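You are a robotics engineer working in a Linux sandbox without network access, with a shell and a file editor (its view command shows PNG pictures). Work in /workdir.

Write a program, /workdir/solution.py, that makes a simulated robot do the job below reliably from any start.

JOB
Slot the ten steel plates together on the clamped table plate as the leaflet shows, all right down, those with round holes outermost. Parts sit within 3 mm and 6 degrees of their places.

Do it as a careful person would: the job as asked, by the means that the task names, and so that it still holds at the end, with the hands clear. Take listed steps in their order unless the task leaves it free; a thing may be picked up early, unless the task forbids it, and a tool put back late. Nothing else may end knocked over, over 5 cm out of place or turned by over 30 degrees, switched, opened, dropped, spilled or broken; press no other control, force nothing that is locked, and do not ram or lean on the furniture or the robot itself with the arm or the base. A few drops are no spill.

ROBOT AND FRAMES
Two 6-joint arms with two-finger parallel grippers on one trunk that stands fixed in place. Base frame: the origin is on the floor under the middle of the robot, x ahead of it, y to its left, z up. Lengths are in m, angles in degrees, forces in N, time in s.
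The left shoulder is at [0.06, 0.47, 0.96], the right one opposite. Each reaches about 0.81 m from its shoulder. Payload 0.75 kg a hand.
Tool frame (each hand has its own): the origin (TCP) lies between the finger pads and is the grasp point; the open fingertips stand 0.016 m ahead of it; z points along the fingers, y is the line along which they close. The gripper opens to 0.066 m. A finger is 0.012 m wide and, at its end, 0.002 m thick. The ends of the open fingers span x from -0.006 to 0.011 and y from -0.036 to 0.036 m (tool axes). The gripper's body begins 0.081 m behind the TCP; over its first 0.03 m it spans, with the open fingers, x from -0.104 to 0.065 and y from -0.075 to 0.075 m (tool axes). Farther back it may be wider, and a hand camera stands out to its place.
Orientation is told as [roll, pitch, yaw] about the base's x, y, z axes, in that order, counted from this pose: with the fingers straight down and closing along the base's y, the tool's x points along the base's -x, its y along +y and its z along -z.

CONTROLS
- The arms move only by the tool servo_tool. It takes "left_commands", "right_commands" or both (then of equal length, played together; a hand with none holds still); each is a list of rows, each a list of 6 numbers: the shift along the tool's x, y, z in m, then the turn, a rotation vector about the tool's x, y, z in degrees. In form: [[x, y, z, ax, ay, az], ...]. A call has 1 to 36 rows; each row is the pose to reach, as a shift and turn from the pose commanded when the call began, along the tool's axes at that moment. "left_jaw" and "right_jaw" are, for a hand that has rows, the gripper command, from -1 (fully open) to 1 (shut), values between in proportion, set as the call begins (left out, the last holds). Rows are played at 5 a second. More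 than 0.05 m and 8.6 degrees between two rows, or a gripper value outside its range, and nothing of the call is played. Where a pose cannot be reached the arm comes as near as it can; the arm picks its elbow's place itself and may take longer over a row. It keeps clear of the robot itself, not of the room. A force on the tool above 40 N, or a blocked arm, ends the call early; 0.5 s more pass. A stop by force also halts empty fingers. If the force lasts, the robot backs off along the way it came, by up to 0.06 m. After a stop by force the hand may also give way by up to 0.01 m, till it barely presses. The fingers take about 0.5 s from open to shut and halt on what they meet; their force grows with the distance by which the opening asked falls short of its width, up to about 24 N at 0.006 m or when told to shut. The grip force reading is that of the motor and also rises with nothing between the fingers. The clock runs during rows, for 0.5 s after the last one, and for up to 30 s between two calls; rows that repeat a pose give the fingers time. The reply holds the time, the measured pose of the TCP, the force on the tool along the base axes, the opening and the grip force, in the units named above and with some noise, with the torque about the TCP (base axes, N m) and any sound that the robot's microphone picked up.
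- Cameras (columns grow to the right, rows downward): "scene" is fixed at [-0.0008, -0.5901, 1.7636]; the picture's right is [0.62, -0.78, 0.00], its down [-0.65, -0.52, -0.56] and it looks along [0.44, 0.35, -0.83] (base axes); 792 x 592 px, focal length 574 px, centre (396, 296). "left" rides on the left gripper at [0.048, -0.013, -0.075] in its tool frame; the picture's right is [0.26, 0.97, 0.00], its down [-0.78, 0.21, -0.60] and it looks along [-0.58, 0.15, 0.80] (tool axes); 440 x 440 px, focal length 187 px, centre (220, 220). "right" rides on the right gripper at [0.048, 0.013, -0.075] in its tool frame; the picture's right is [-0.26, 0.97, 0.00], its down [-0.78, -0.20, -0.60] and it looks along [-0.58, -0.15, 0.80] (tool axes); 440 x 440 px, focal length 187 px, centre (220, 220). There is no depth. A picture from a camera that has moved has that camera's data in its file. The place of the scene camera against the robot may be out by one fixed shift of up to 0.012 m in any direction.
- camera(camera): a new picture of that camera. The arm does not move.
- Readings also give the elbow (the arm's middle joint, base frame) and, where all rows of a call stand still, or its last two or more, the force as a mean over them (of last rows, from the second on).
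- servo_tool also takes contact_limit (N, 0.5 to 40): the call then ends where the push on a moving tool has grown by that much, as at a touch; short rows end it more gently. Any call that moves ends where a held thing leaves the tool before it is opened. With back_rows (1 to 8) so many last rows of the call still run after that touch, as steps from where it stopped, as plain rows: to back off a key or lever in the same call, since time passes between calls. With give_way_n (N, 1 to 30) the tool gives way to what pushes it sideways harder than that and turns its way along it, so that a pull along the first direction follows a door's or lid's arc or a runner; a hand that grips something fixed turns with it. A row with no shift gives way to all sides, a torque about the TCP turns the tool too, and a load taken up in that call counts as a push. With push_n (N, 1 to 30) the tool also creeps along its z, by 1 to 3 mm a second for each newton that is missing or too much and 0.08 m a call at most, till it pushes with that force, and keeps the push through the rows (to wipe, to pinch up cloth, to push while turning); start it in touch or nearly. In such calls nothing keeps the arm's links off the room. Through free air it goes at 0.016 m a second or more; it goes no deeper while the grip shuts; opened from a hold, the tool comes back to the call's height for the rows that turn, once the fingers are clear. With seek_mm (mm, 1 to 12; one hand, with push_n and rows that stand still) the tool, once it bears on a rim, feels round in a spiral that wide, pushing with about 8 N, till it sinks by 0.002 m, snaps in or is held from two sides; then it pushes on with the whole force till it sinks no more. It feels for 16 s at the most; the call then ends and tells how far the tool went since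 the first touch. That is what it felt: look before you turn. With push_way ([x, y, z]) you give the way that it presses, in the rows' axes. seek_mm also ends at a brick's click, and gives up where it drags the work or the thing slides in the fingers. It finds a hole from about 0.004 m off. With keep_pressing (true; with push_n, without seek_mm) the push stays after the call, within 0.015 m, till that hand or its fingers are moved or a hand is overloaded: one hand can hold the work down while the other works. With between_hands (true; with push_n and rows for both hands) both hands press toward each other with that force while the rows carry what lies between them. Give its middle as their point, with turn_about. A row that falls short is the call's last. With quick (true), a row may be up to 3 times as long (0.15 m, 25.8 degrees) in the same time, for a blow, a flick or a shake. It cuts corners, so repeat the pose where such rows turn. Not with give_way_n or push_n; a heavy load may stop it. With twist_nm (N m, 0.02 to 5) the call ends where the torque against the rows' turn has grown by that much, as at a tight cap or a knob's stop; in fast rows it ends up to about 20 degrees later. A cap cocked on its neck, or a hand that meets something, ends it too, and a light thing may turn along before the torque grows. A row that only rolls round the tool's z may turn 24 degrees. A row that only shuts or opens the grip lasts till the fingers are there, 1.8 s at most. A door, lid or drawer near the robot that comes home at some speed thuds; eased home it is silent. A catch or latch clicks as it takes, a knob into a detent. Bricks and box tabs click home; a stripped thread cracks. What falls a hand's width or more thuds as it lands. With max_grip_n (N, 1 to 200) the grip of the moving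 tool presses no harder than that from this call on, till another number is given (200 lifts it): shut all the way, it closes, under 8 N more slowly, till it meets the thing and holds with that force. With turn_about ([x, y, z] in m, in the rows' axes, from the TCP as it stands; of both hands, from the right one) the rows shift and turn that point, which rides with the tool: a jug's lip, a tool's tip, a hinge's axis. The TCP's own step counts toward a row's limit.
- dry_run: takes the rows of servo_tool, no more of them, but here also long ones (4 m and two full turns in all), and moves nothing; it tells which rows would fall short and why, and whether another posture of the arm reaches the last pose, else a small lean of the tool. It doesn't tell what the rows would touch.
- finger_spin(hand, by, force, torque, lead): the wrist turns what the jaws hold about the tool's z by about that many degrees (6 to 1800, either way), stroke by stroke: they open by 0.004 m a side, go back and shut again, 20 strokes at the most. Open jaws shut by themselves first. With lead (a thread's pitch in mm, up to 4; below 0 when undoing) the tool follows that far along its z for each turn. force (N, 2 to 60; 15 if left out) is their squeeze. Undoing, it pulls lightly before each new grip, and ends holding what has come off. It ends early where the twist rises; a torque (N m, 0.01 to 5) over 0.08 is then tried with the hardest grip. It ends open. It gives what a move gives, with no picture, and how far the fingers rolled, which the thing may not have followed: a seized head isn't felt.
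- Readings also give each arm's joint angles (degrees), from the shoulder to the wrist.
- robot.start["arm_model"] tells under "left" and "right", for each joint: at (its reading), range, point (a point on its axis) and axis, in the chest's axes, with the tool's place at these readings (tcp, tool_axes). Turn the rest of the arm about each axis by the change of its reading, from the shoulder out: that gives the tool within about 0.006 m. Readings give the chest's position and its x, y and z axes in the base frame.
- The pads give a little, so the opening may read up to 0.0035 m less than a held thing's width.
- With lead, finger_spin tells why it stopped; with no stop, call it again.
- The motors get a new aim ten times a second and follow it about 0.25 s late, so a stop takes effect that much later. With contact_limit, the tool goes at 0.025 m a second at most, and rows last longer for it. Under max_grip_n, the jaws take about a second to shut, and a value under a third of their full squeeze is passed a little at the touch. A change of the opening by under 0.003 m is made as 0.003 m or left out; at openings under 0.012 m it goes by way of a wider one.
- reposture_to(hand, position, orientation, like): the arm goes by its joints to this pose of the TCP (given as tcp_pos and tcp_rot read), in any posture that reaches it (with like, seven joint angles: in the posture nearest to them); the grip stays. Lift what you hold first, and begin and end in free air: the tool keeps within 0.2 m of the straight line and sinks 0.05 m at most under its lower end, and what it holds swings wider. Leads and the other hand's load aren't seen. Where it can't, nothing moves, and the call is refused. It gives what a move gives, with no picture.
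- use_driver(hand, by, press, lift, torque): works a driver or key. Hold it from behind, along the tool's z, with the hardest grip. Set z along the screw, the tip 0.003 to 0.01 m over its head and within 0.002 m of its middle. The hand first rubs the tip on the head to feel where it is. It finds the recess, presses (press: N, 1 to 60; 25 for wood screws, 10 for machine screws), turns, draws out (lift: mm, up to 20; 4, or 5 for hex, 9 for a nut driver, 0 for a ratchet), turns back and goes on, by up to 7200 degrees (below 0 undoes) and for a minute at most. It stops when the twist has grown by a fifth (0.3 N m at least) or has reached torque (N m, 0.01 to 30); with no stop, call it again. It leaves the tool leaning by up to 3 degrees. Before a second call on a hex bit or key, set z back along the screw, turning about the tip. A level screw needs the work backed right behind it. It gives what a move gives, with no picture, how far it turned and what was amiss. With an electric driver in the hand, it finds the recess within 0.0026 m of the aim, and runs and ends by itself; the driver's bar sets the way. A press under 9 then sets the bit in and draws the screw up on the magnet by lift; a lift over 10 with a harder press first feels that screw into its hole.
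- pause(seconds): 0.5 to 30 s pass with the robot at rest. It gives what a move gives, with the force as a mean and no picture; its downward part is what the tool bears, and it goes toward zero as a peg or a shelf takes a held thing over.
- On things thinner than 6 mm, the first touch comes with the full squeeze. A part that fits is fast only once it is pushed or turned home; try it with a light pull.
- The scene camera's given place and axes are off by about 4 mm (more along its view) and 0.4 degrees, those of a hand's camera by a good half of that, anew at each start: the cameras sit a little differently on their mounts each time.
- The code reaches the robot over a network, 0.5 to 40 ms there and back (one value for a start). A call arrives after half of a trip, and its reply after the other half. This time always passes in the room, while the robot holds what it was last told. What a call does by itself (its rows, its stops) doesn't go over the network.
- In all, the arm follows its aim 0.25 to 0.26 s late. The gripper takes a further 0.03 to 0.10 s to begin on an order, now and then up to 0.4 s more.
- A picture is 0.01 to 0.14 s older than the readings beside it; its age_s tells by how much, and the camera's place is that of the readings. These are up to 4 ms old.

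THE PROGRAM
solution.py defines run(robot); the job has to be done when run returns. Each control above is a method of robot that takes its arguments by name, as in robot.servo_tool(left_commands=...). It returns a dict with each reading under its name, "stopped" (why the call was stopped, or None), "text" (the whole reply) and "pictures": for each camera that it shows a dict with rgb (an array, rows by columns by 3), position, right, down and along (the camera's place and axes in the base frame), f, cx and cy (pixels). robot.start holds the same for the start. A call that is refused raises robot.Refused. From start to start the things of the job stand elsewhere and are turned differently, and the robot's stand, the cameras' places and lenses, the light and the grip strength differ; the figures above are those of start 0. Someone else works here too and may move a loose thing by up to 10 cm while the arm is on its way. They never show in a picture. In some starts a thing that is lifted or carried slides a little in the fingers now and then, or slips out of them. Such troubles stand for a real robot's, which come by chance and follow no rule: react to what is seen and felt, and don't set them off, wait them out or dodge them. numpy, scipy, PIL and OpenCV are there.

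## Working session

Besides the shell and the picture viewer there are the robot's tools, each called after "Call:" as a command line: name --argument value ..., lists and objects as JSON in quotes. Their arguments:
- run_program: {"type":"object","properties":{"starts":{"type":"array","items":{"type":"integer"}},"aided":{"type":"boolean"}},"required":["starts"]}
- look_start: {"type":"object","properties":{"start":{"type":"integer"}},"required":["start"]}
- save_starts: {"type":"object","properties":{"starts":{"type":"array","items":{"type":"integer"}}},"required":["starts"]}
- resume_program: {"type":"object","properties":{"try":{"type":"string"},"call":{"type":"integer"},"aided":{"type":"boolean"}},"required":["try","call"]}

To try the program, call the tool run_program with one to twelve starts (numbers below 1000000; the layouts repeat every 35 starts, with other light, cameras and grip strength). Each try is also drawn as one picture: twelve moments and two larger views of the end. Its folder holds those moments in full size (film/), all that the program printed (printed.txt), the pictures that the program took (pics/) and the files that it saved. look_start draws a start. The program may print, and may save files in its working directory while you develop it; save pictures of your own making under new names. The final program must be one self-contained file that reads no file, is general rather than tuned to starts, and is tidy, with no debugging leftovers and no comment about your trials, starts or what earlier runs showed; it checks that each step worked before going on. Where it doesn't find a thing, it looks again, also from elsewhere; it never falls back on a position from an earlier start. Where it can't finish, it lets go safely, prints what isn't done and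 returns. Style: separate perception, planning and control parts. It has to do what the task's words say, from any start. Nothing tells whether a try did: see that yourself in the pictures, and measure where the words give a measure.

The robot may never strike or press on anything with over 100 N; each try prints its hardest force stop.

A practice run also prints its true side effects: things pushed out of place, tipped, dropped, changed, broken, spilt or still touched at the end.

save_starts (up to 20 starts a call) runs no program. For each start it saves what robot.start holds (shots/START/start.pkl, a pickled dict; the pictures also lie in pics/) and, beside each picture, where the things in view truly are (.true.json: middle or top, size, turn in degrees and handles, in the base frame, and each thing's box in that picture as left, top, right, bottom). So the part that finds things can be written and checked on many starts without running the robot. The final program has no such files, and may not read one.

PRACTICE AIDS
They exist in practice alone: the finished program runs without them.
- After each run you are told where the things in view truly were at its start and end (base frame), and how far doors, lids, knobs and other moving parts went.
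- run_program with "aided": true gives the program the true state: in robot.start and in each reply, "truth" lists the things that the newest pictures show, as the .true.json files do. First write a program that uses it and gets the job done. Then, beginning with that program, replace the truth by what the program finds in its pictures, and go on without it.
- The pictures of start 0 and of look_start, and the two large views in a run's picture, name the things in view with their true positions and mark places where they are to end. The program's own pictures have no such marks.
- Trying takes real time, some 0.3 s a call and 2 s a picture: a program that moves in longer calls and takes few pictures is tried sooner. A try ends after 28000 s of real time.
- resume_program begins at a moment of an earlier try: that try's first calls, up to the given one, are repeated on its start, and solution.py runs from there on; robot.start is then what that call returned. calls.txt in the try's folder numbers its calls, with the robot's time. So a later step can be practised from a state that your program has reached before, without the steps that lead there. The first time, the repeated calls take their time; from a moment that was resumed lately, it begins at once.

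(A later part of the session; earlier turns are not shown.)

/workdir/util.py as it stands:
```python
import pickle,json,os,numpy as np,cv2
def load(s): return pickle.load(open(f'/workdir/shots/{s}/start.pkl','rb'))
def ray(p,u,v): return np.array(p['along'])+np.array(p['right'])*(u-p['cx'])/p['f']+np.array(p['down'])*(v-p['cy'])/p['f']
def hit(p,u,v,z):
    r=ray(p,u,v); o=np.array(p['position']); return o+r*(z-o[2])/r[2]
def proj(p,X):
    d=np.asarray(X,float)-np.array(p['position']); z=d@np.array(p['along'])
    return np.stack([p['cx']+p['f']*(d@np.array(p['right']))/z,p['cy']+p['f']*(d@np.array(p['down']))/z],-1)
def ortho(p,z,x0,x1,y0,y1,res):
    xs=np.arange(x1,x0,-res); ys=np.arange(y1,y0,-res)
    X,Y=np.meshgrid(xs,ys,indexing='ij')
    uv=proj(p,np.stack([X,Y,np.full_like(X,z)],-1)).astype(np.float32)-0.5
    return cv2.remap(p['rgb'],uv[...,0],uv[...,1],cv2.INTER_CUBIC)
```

View /workdir/v/a.png

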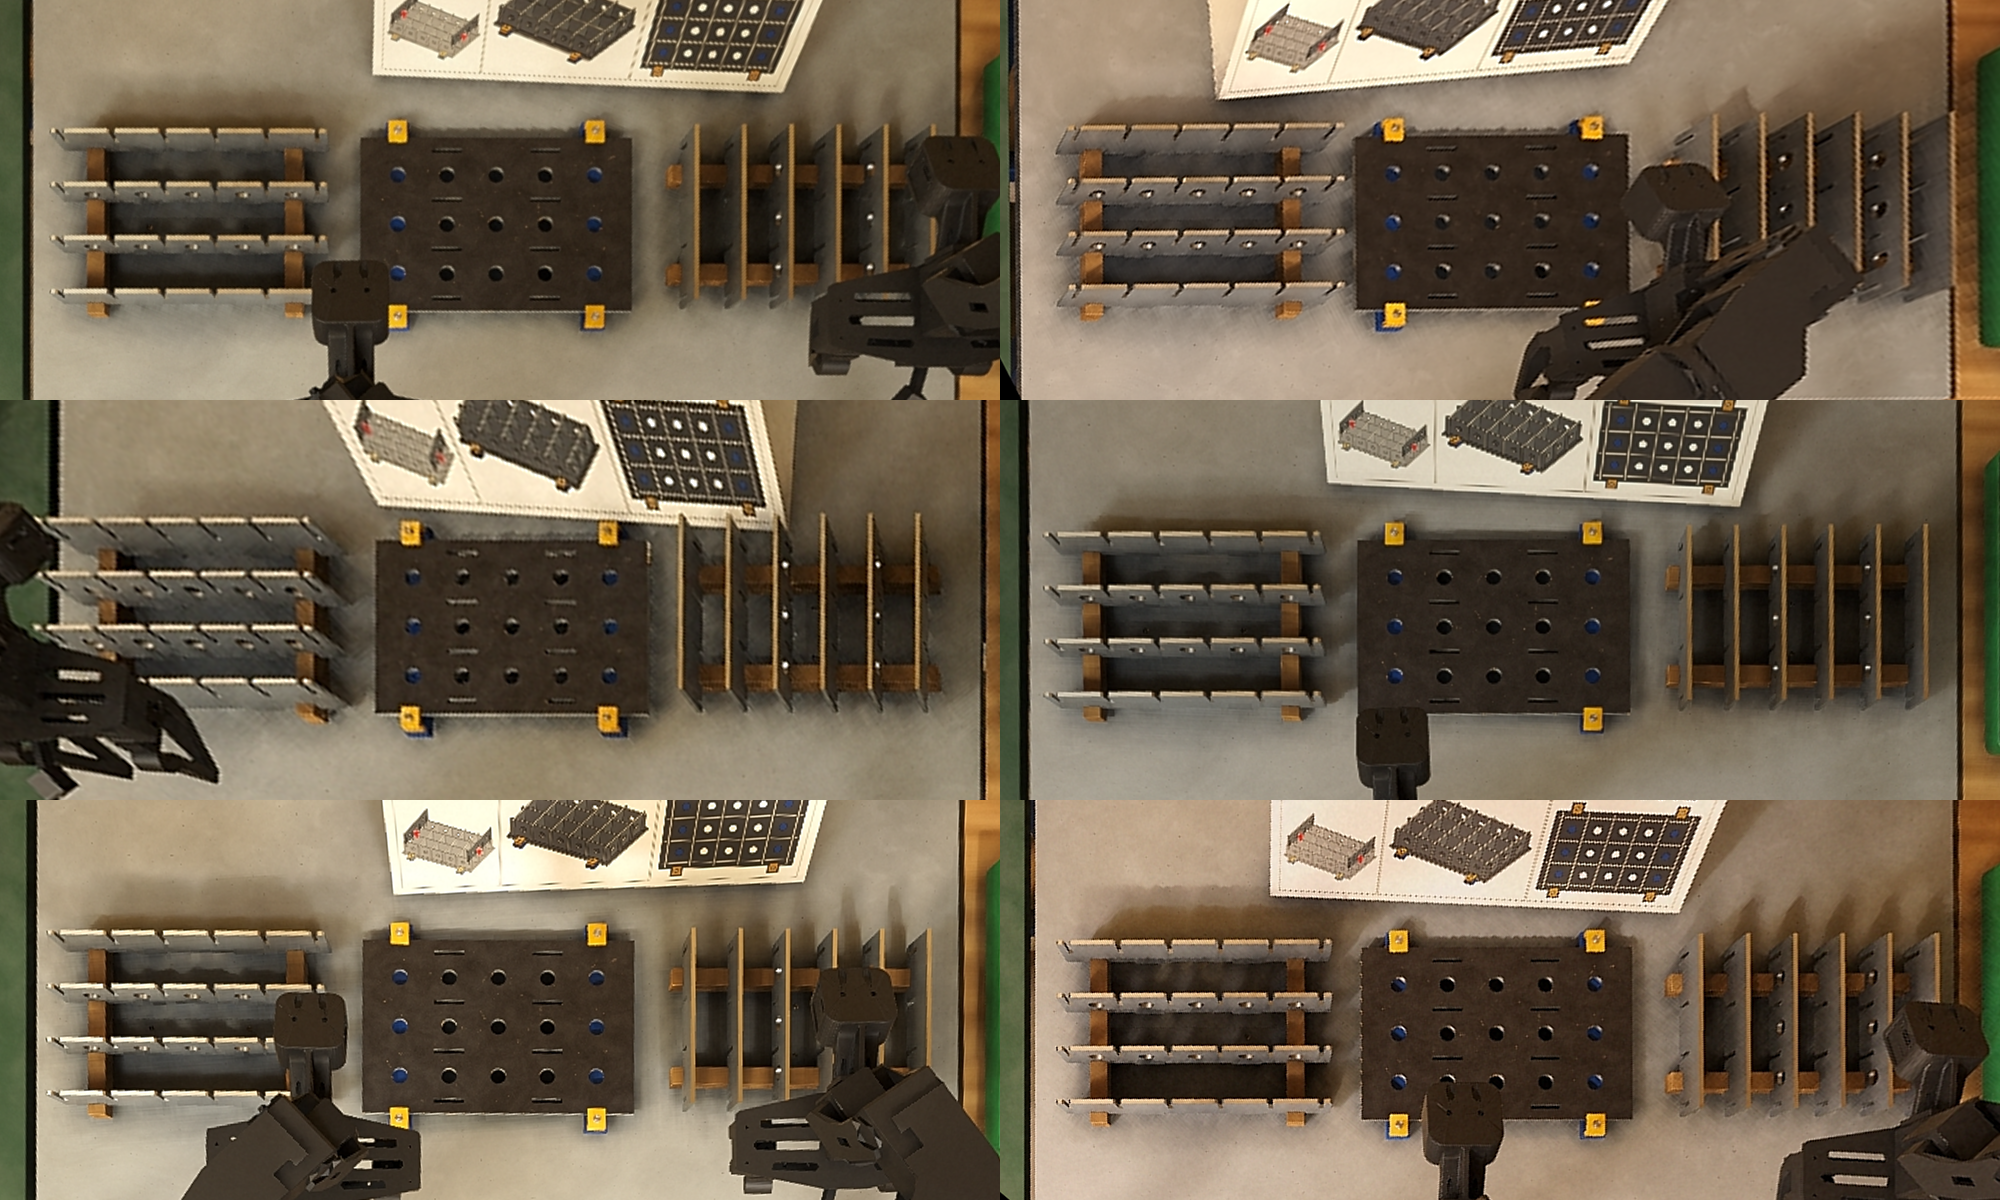

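```bash
cd /workdir; pip list 2>/dev/null | head -30; cat > base.py <<'E'
import numpy as np, pickle
from scipy.spatial.transform import Rotation as Rot
R0=np.diag([-1.,1.,-1.])
def rot_of(rpy): return Rot.from_euler('xyz',rpy,degrees=True).as_matrix()@R0
def rpy_of(R): return Rot.from_matrix(R@R0.T).as_euler('xyz',degrees=True)
def Rx(a): return Rot.from_euler('x',a,degrees=True).as_matrix()
def Ry(a): return Rot.from_euler('y',a,degrees=True).as_matrix()
def Rz(a): return Rot.from_euler('z',a,degrees=True).as_matrix()
class Rig:
    def __init__(s,robot):
        s.r=robot; s.last=robot.start; s.log=[]
        s.cmd={h:s.read(h) for h in ('left','right')}
    def read(s,h): return np.array(s.last[h+'_tcp_pos']),rot_of(s.last[h+'_tcp_rot'])
    def rows(s,h,p,R,step=0.03,ang=7.,n=None):
        p0,Rc=s.cmd[h]
        d=Rc.T@(np.asarray(p)-p0); w=Rot.from_matrix(Rc.T@R).as_rotvec(degrees=True)
        n=n or max(1,int(np.ceil(max(np.linalg.norm(d)/step,np.linalg.norm(w)/ang))))
        return [list(map(float,np.r_[d,w]*(i+1)/n)) for i in range(n)]
    def move(s,h,p,R,jaw=None,step=0.03,ang=7.,hold=1,**kw):
        rows=s.rows(h,p,R,step,ang); rows+=[rows[-1]]*hold
        a={h+'_commands':rows}
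        if jaw is not None: a[h+'_jaw']=jaw
        s.last=s.r.servo_tool(**a,**kw); s.cmd[h]=(np.array(p,float),R)
        q,Q=s.read(h)
        print(h,'cmd',np.round(p,4),rpy_of(R).round(1),'err',((q-p)*1000).round(1),Rot.from_matrix(Q@R.T).as_rotvec(degrees=True).round(1),'F',s.last[h+'_wrist_force'],'w',s.last[h+'_width'],'J',s.last[h+'_joint angles'],s.last['stopped'],list(s.last.get('pictures',{})))
        return s.last
    def shot(s,c,tag=''):
        r=s.r.camera(camera=c); s.log.append((tag,c,r)); return r
    def save(s): pickle.dump(s.log,open('log.pkl','wb'))
E
cat > exp1.py <<'E'
def run(robot):
    g=Rig(robot)
    g.cmd={h:(g.cmd[h][0],R0) for h in g.cmd}
    r=g.move('left',[0.40,0.31,0.92],Ry(-10)@R0); print(r['text']); print(r.keys())
    r=g.shot('left'); print(r['text']); print(r.keys())
    g.move('left',[0.44,0.31,0.82],Ry(-30)@R0); g.shot('left')
    g.move('left',[0.44,0.25,0.80],Ry(-35)@R0); g.shot('left')
    g.move('left',[0.44,0.25,0.90],Ry(-20)@R0)
    g.move('left',[0.52,0.06,0.86],Rz(-30)@Ry(-15)@R0); g.shot('left')
    g.move('left',[0.53,0.04,0.82],Rz(-30)@Ry(-20)@R0); g.shot('left')
    g.move('left',[0.60,0.08,0.92],Rz(-25)@Ry(-45)@R0); g.shot('left'); g.shot('scene')
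    g.move('left',[0.40,0.25,0.95],R0)
    g.move('right',[0.45,-0.20,0.95],R0); g.shot('right')
    g.move('right',[0.55,-0.12,0.90],Rz(-90)@R0); g.shot('right')
    g.move('right',[0.55,-0.12,0.84],Rz(-90)@Ry(-10)@R0); g.shot('right')
    g.move('right',[0.50,-0.30,0.92],R0); g.shot('right')
    g.move('right',[0.55,-0.48,0.86],Rz(90)@Ry(-20)@R0); g.shot('right')
    g.move('right',[0.56,-0.46,0.82],Rz(90)@Ry(-25)@R0); g.shot('right')
    g.shot('scene')
    p=g.cmd['left'][0]
    for x,y,th in [(0.555,0.0,45),(0.605,0.0,45),(0.605,0.07,50),(0.655,0.1,60),(0.658,0.31,0),(0.658,0.31,35)]:
        R=Rx(-th)@Rz(-90)@R0
        r=robot.dry_run(left_commands=g.rows('left',[x,y,0.80],R,n=1)); print(x,y,th,r['text'])
    g.save()
E
cat base.py exp1.py > solution.py
```

```text
(no output)
```

Call:
run_program --starts '[2]' --aided true

```text
start 2: the program ran to its end; ended at 28 s after 34 calls; force stops 0; side effects: none; picture: runs/004_start2/film.png
truly, at the start (base frame, m): long holed plate middle [0.606, 0.31, 0.77], turned -90.0 degrees; long plain rib middle [0.502, 0.31, 0.77], turned -90.0 degrees; long plain rib middle [0.658, 0.31, 0.77], turned -90.0 degrees; long holed plate middle [0.554, 0.31, 0.77], turned -90.0 degrees; short holed plate middle [0.58, -0.277, 0.773], turned 0.0 degrees; short plain rib middle [0.58, -0.185, 0.773], turned 0.0 degrees; short plain rib middle [0.58, -0.231, 0.773], turned 0.0 degrees; short plain rib middle [0.58, -0.323, 0.773], turned 0.0 degrees; short plain rib middle [0.58, -0.415, 0.773], turned 0.0 degrees; short holed plate middle [0.58, -0.369, 0.773], turned 0.0 degrees
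truly, at the end (base frame, m): long holed plate middle [0.606, 0.31, 0.77], turned -90.0 degrees; long plain rib middle [0.502, 0.31, 0.77], turned -90.0 degrees; long plain rib middle [0.658, 0.31, 0.77], turned -90.0 degrees; long holed plate middle [0.554, 0.31, 0.77], turned -90.0 degrees; short holed plate middle [0.58, -0.277, 0.773], turned 0.0 degrees; short plain rib middle [0.58, -0.185, 0.773], turned 0.0 degrees; short plain rib middle [0.58, -0.231, 0.773], turned 0.0 degrees; short plain rib middle [0.58, -0.323, 0.773], turned 0.0 degrees; short plain rib middle [0.58, -0.415, 0.773], turned 0.0 degrees; short holed plate middle [0.58, -0.369, 0.773], turned 0.0 degrees; green tray middle [0.6, -0.625, 0.757], turned -90.0 degrees; table top leaflet middle [0.823, -0.084, 0.873], turned -92.0 degrees
0.53 0.04 0.82] [  0. -20. -30.] err [0.1 1.6 3.1] [ 0.2  0.3 -0.2] F [3.9, -3.2, 2.4] w 0.0661 J [43.8, 55.0, 0.0, 48.9, -5.4, 57.2, 15.7] None []
left cmd [0.6  0.08 0.92] [  0. -45. -25.] err [ -3.    0.3 -22.1] [ 1.9  2.3 -0. ] F [11.7, -9.5, -1.4] w 0.0661 J [38.9, 43.0, 0.0, 65.1, -18.7, 32.2, 25.8] None []
left cmd [0.4  0.25 0.95] [0. 0. 0.] err [-0.5 -0.4 -5.6] [ 0.8  1.1 -0.3] F [8.5, -6.6, 0.1] w 0.0661 J [33.0, 12.9, 0.0, 95.6, 0.0, 72.9, 32.7] None []
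right cmd [ 0.45 -0.2   0.95] [0. 0. 0.] err [-2.8 -3.6  1.2] [-0.8  0.9  0. ] F [-9.7, -7.5, -2.3] w 0.0661 J [34.6, 24.7, 0.0, 76.2, -0.1, 80.3, 34.5] None []
right cmd [ 0.55 -0.12  0.9 ] [  0.   0. -90.] err [-11.8 -12.1   4.7] [-0.5  0.4  9.6] F [-10.9, -8.0, -0.5] w 0.0661 J [35.3, 61.8, 0.0, 17.7, -0.3, 101.1, 115.7] None []
right cmd [ 0.55 -0.12  0.84] [  0. -10. -90.] err [-13.4 -12.2  24.3] [3.  0.9 9.5] F [-6.1, -5.9, -0.3] w 0.0661 J [37.3, 67.2, 0.0, 14.9, -5.9, 101.6, 116.7] None []
right cmd [ 0.5  -0.3   0.92] [0. 0. 0.] err [ 18.2 -19.4   1.1] [2.8 1.9 9.5] F [13.1, 4.1, -0.6] w 0.0661 J [16.9, 28.7, 0.0, 75.6, 3.2, 77.1, 6.6] None []
right cmd [ 0.55 -0.48  0.86] [  0. -20.  90.] err [43.3 -4.7  3.9] [3.4 0.9 9.7] F [-18.3, 3.3, -1.0] w 0.0661 J [-9.6, 48.5, 0.0, 54.5, 21.9, 86.1, -112.4] None []
right cmd [ 0.56 -0.46  0.82] [  0. -25.  90.] err [38.3 -3.1  6.6] [3.3 1.4 9.5] F [-16.4, 1.8, 1.3] w 0.0661 J [-8.8, 53.7, 0.0, 53.2, 26.6, 84.4, -113.4] None []
0.555 0.0 45 every row is in reach
0.605 0.0 45 left hand would fall short: row 1 (row 1: joint 2 at its end (1 is at the shoulder); short by 0.037 m and 10.0 degrees; no clear posture reaches the last pose from here)
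0.605 0.07 50 left hand would fall short: row 1 (row 1: joint 2 at its end (1 is at the shoulder); short by 0.004 m and 1.0 degrees; no clear posture reaches the last pose from here; it does with the tool turned by [0.0, -10.0, 12.0] degrees about the base axes)
0.655 0.1 60 left hand would fall short: row 1 (row 1: joint 2 at its end (1 is at the shoulder); short by 0.028 m and 8.0 degrees; no clear posture reaches the last pose from here; it does with the tool turned by [0.0, -15.0, 26.0] degrees about the base axes)
0.658 0.31 0 left hand would fall short: row 1 (row 1: joint 2 at its end (1 is at the shoulder); short by 0.02 m and 5.0 degrees; no clear posture reaches the last pose from here; it does with the tool turned by [0.0, -30.0, 0.0] degrees about the base axes)
0.658 0.31 35 every row is in reach
```

```bash
cd /workdir; cat runs/004_start2/printed.txt | cut -c1-600 | head -60; ls -R runs/004_start2 | head -80; cat runs/004_start2/calls.txt | cut -c1-200 | head
```

```text
left cmd [0.4  0.31 0.92] [  0. -10.   0.] err [-1.7 -2.2 -0.8] [0.4 1.3 0.2] F [7.3, -4.5, 1.5] w 0.0661 J [28.0, 4.4, 0.0, 112.9, -5.4, 55.3, 30.8] None []
time_s: 2.3
left_tcp_pos: [0.3983, 0.3078, 0.9192]
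left_tcp_rot: [0.4, -8.7, 0.1]
left_wrist_force: [7.3, -4.5, 1.5]
left_moment: [0.07, 0.22, 0.07]
left_width: 0.0661
left_gripper_force: 0.0
left_joint angles: [28.0, 4.4, 0.0, 112.9, -5.4, 55.3, 30.8]
left_elbow: [0.1329, 0.4309, 1.2541]
right_tcp_pos: [0.4081, -0.2367, 1.0284]
right_tcp_rot: [-0.6, 0.7, 0.0]
right_wrist_force: [0.4, 0.5, -0.1]
right_moment: [0.02, -0.07, -0.03]
right_width: 0.0661
right_gripper_force: 0.1
right_joint angles: [33.9, 12.4, 0.0, 79.9, -0.1, 88.6, 33.8]
right_elbow: [0.162, -0.402, 1.24]
left joints allow a turn about the tool's z of: [200.0, -140.0]
chest position: [0.0, 0.0, 0.9601]
chest axes: [[1.0, 0.0, 0.0], [0.0, 1.0, 0.0], [0.0, 0.0, 1.0]]
dict_keys(['stopped', 'text', 'time_s', 'left_tcp_pos', 'left_tcp_rot', 'left_wrist_force', 'left_moment', 'left_width', 'left_gripper_force', 'left_joint angles', 'left_elbow', 'right_tcp_pos', 'right_tcp_rot', 'right_wrist_force', 'right_moment', 'right_width', 'right_gripper_force', 'right_joint angles', 'right_elbow', "left joints allow a turn about the tool's z of", 'chest position', 'chest axes', 'truth', 'pictures'])
taken
dict_keys(['stopped', 'text', 'taken', 'truth', 'pictures'])
left cmd [0.44 0.31 0.82] [  0. -30.   0.] err [2.  0.6 7.2] [-0.3 -0.2  0.2] F [1.5, -1.3, 3.3] w 0.0661 J [29.5, 15.1, 0.0, 126.2, -51.1, 18.4, 76.0] None []
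left cmd [0.44 0.25 0.8 ] [  0. -35.   0.] err [-4.4  1.4  3.6] [-0.   0.5  0.3] F [-5.1, 5.1, 3.9] w 0.0661 J [39.8, 22.6, 0.0, 122.5, -72.2, 22.5, 105.5] None []
left cmd [0.44 0.25 0.9 ] [  0. -20.   0.] err [ -5.5   1.5 -11.2] [ 1.2  2.  -0.2] F [-1.0, 0.0, -6.2] w 0.0661 J [35.4, 13.8, 0.0, 108.1, -16.0, 45.1, 45.1] None []
left cmd [0.52 0.06 0.86] [ -0. -15. -30.] err [-1.3  2.6  0.3] [0.7 0.6 0.2] F [-13.6, 13.1, -0.4] w 0.0661 J [42.7, 50.8, 0.0, 48.6, -3.7, 66.9, 13.9] None []
left cmd [0.53 0.04 0.82] [  0. -20. -30.] err [0.1 1.6 3.1] [ 0.2  0.3 -0.2] F [3.9, -3.2, 2.4] w 0.0661 J [43.8, 55.0, 0.0, 48.9, -5.4, 57.2, 15.7] None []
left cmd [0.6  0.08 0.92] [  0. -45. -25.] err [ -3.    0.3 -22.1] [ 1.9  2.3 -0. ] F [11.7, -9.5, -1.4] w 0.0661 J [38.9, 43.0, 0.0, 65.1, -18.7, 32.2, 25.8] None []
left cmd [0.4  0.25 0.95] [0. 0. 0.] err [-0.5 -0.4 -5.6] [ 0.8  1.1 -0.3] F [8.5, -6.6, 0.1] w 0.0661 J [33.0, 12.9, 0.0, 95.6, 0.0, 72.9, 32.7] None []
right cmd [ 0.45 -0.2   0.95] [0. 0. 0.] err [-2.8 -3.6  1.2] [-0.8  0.9  0. ] F [-9.7, -7.5, -2.3] w 0.0661 J [34.6, 24.7, 0.0, 76.2, -0.1, 80.3, 34.5] None []
right cmd [ 0.55 -0.12  0.9 ] [  0.   0. -90.] err [-11.8 -12.1   4.7] [-0.5  0.4  9.6] F [-10.9, -8.0, -0.5] w 0.0661 J [35.3, 61.8, 0.0, 17.7, -0.3, 101.1, 115.7] None []
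right cmd [ 0.55 -0.12  0.84] [  0. -10. -90.] err [-13.4 -12.2  24.3] [3.  0.9 9.5] F [-6.1, -5.9, -0.3] w 0.0661 J [37.3, 67.2, 0.0, 14.9, -5.9, 101.6, 116.7] None []
right cmd [ 0.5  -0.3   0.92] [0. 0. 0.] err [ 18.2 -19.4   1.1] [2.8 1.9 9.5] F [13.1, 4.1, -0.6] w 0.0661 J [16.9, 28.7, 0.0, 75.6, 3.2, 77.1, 6.6] None []
right cmd [ 0.55 -0.48  0.86] [  0. -20.  90.] err [43.3 -4.7  3.9] [3.4 0.9 9.7] F [-18.3, 3.3, -1.0] w 0.0661 J [-9.6, 48.5, 0.0, 54.5, 21.9, 86.1, -112.4] None []
right cmd [ 0.56 -0.46  0.82] [  0. -25.  90.] err [38.3 -3.1  6.6] [3.3 1.4 9.5] F [-16.4, 1.8, 1.3] w 0.0661 J [-8.8, 53.7, 0.0, 53.2, 26.6, 84.4, -113.4] None []
0.555 0.0 45 every row is in reach
0.605 0.0 45 left hand would fall short: row 1 (row 1: joint 2 at its end (1 is at the shoulder); short by 0.037 m and 10.0 degrees; no clear posture reaches the last pose from here)
0.605 0.07 50 left hand would fall short: row 1 (row 1: joint 2 at its end (1 is at the shoulder); short by 0.004 m and 1.0 degrees; no clear posture reaches the last pose from here; it does with the tool turned by [0.0, -10.0, 12.0] degrees about the base axes)
0.655 0.1 60 left hand would fall short: row 1 (row 1: joint 2 at its end (1 is at the shoulder); short by 0.028 m and 8.0 degrees; no clear posture reaches the last pose from here; it does with the tool turned by [0.0, -15.0, 26.0] degrees about the base axes)
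0.658 0.31 0 left hand would fall short: row 1 (row 1: joint 2 at its end (1 is at the shoulder); short by 0.02 m and 5.0 degrees; no clear posture reaches the last pose from here; it does with the tool turned by [0.0, -30.0, 0.0] degrees about the base axes)
0.658 0.31 35 every row is in reach
runs/004_start2:
calls.txt
film
film.png
log.pkl
pics
printed.txt
solution.py

runs/004_start2/film:
00_0s.png
01_5s.png
02_5s.png
03_12s.png
04_12s.png
05_12s.png
06_19s.png
07_19s.png
08_27s.png
09_28s.png
10_28s.png
11_28s.png

runs/004_start2/pics:
000_left.json
000_left.png
000_right.json
000_right.png
000_scene.json
000_scene.png
002_left.json
002_left.png
004_left.json
004_left.png
007_left.json
007_left.png
010_left.json
010_left.png
012_left.json
012_left.png
015_left.json
015_left.png
016_scene.json
016_scene.png
019_right.json
019_right.png
022_right.json
022_right.png
024_right.json
024_right.png
026_right.json
026_right.png
029_right.json
029_right.png
031_right.json
031_right.png
032_scene.json
032_scene.png
1 2.3 s servo_tool
2 2.4 s camera
3 3.9 s servo_tool
4 3.9 s camera
5 5.2 s servo_tool
6 5.2 s camera
7 6.7 s servo_tool
8 8.8 s servo_tool
9 8.9 s camera
10 10.0 s servo_tool
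```

View /workdir/runs/004_start2/film.png

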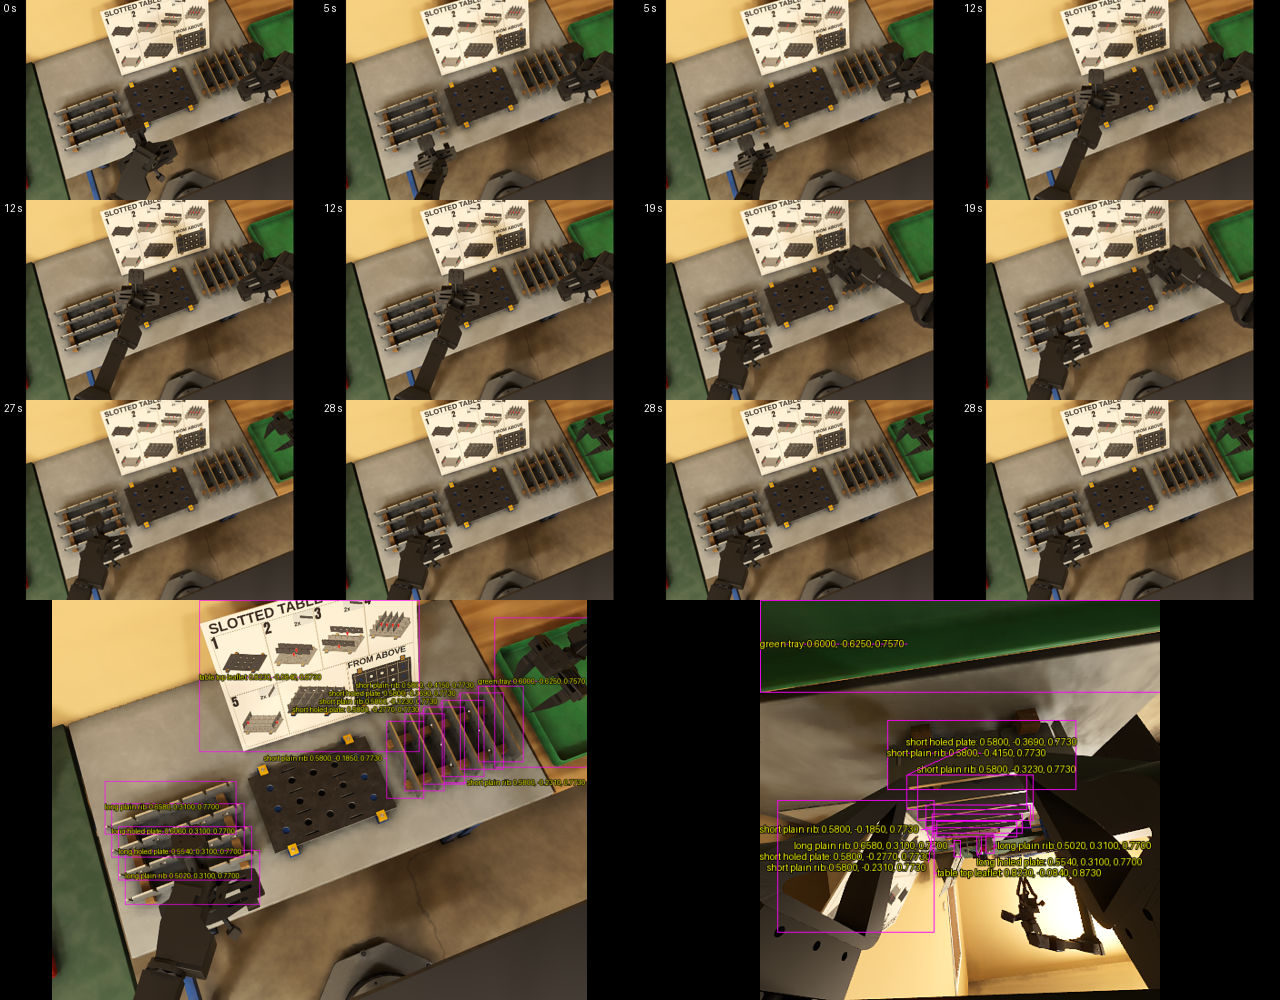

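```bash
cd /workdir; cat > mont.py <<'E'
import sys
from PIL import Image, ImageDraw
def mont(files,out,cols=2,scale=2,rot=False):
    ims=[]
    for f in files:
        im=Image.open(f).convert('RGB') if isinstance(f,str) else Image.fromarray(f)
        if rot and im.size[0]==im.size[1]: im=im.rotate(180)
        im=im.resize((int(im.size[0]*scale),int(im.size[1]*scale)),Image.BICUBIC)
        if isinstance(f,str): ImageDraw.Draw(im).text((3,3),f.split('/')[-1],fill=(255,0,255))
        ims.append(im)
    w=max(i.size[0] for i in ims); h=max(i.size[1] for i in ims); rows=(len(ims)+cols-1)//cols
    M=Image.new('RGB',(w*cols,h*rows))
    for k,i in enumerate(ims): M.paste(i,((k%cols)*w,(k//cols)*h))
    M.save(out)
if __name__=='__main__':
    mont(sys.argv[4:],sys.argv[1],int(sys.argv[2]),float(sys.argv[3]),True)
E
P=runs/004_start2/pics; python3 mont.py v/a.png 2 2 $P/004_left.png $P/007_left.png $P/010_left.png $P/012_left.png;  python3 mont.py v/b.png 2 2 $P/015_left.png $P/022_right.png $P/024_right.png $P/031_right.png
```

```text
(no output)
```

View /workdir/v/a.png

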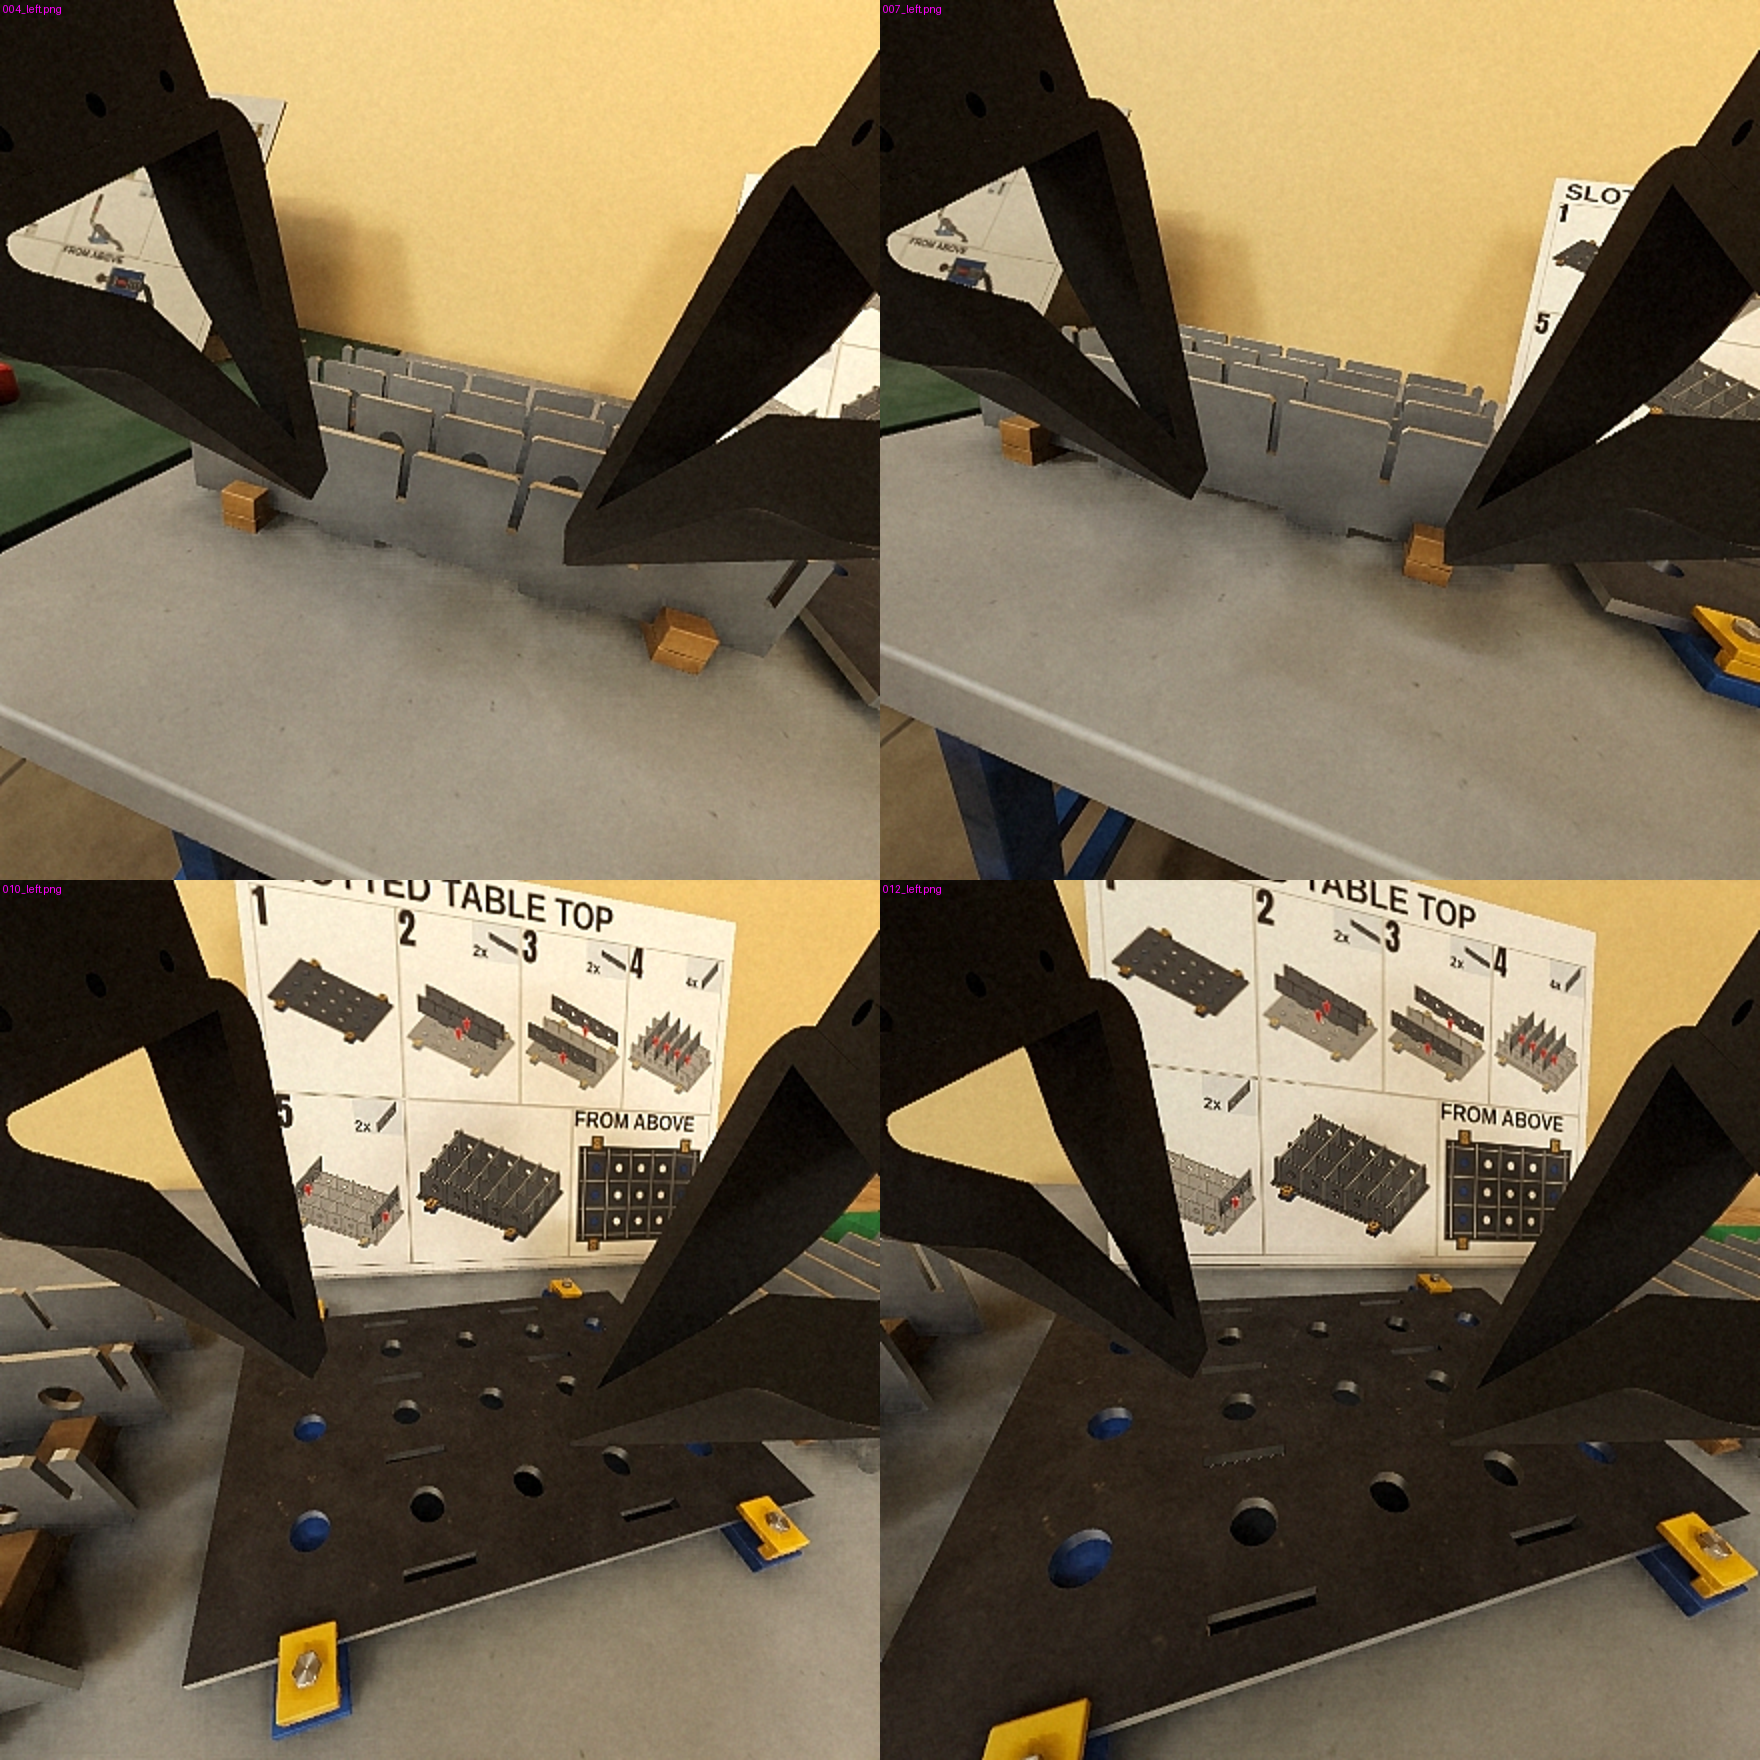

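View /workdir/v/b.png

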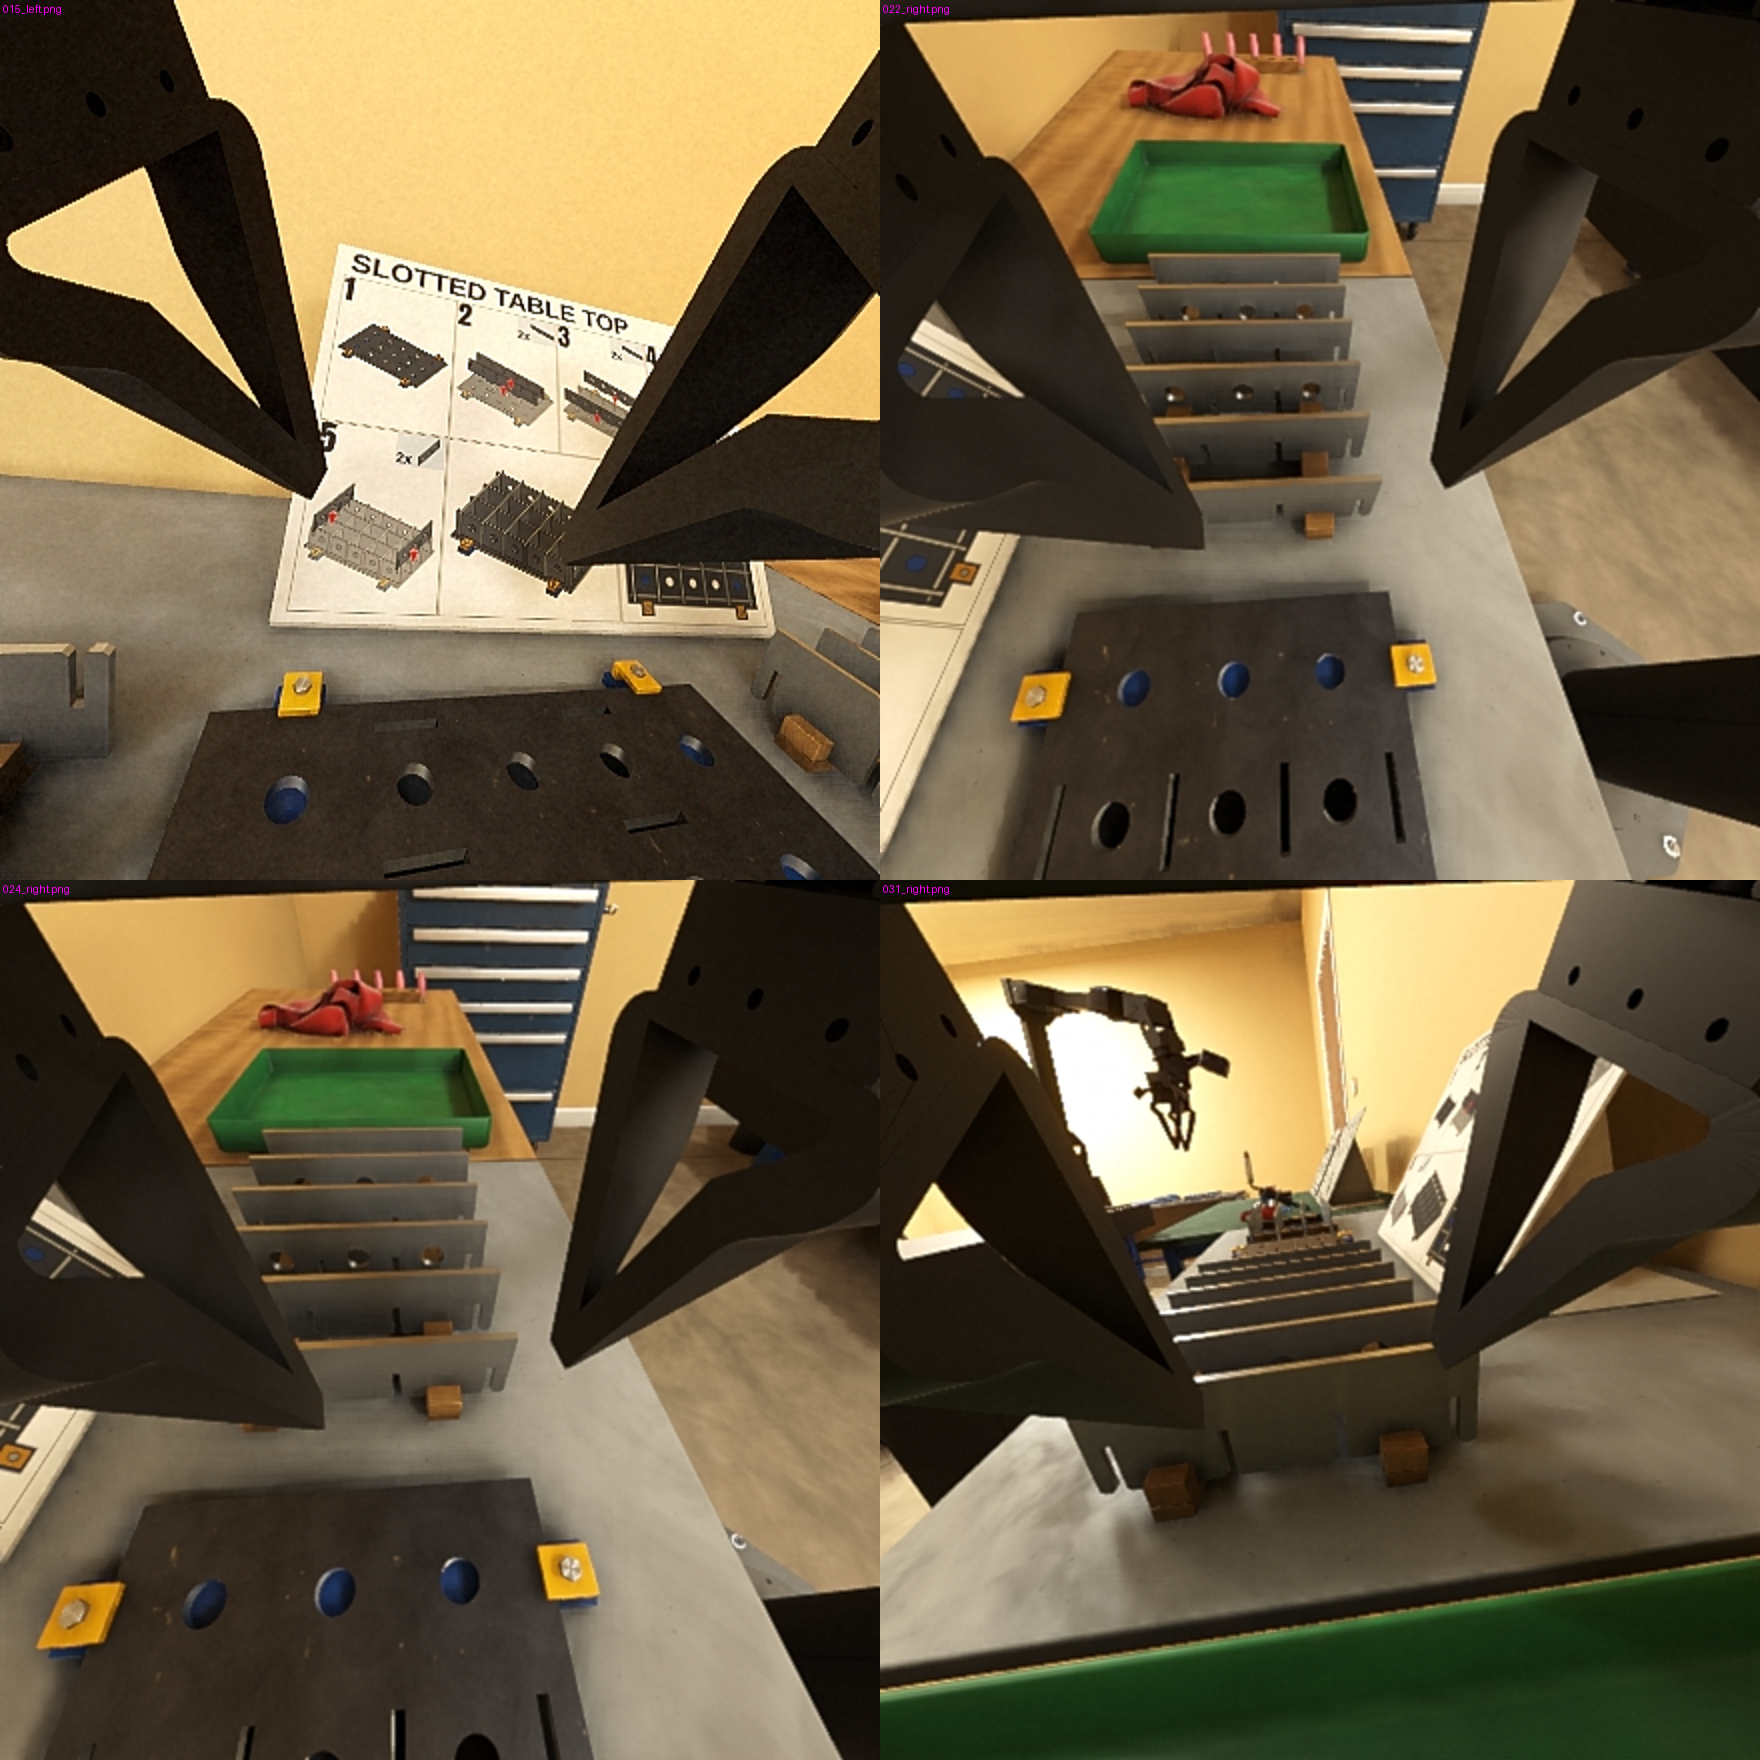

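```bash
cd /workdir; cat > m1.py <<'E'
from util import *
from PIL import Image
from scipy.optimize import least_squares
from scipy.spatial.transform import Rotation as Rot
log=pickle.load(open('runs/004_start2/log.pkl','rb'))
pics=[r['pictures'][c] for t,c,r in log]
def adj(p,x):
    R=Rot.from_rotvec(x[3:]).as_matrix(); q=dict(p)
    q['position']=p['position']+x[:3]
    for k in ('right','down','along'): q[k]=R@p[k]
    return q
def pnp(p,X,uv):
    r=least_squares(lambda x:(proj(adj(p,x),X)-uv).ravel(),np.zeros(6)); print((r.x[:3]*1000).round(1),np.degrees(r.x[3:]).round(2),r.fun.round(1)); return adj(p,r.x)
if __name__=='__main__':
  p=pics[4]
  # montage coords (rot180, 2x)
  pts={(-.05,.1):(1080,1558),(-.05,.05):(1254,1521),(-.05,0):(1389,1491),(-.05,-.05):(1500,1468),(0,.1):(1109,1423),(0,.05):(1238,1406),(0,0):(1346,1392),(0,-.05):(1438,1380),(.05,.05):(1229,1335),(.05,0):(1318,1329),(.05,-.05):(1397,1323),(.05,-.1):(1466,1319)}
  X=np.array([[0.58+a,b,0.76] for a,b in pts]); uv=np.array([[440-(u-880)/2,440-(v-880)/2] for u,v in pts.values()])
  q=pnp(p,X,uv)
  a=ortho(q,0.76,0.48,0.68,-0.15,0.15,0.0002)
  p=pics[9]
  pts={(.05,-.1):(1134,687),(0,-.1):(1234,679),(-.05,-.1):(1329,671),(.05,-.05):(1110,825),(0,-.05):(1228,811),(-.05,-.05):(1340,799)}
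  p=pics[8]
  X=np.array([[0.58+a,b,0.76] for a,b in pts]); uv=np.array([[440-(u-880)/2,440-(v)/2] for u,v in pts.values()])
  q=pnp(p,X,uv)
  b=ortho(q,0.76,0.48,0.68,-0.15,0.15,0.0002)
  im=np.vstack([a,b]); im=(255*(im/255.)**0.55).astype(np.uint8)
  Image.fromarray(im).save('v/a.png')
E
python3 m1.py
```

```text
[ 5.1 -5.5  9. ] [-1.5   1.38  0.46] [-0.3  0.1  0.5  0.1 -0.3 -0.3 -0.3  0.1 -0.   0.3  0.  -0.  -0.  -0.2
 -0.  -0.4  0.1 -0.1 -0.1  0.1  0.3 -0.   0.3  0.5]
[ 7.3 -6.5 14. ] [2.7  3.09 0.96] [-0.1 -0.  -0.1  0.2 -0.3  0.1 -0.1 -0.1  0.1 -0.3  0.4  0.1]
```

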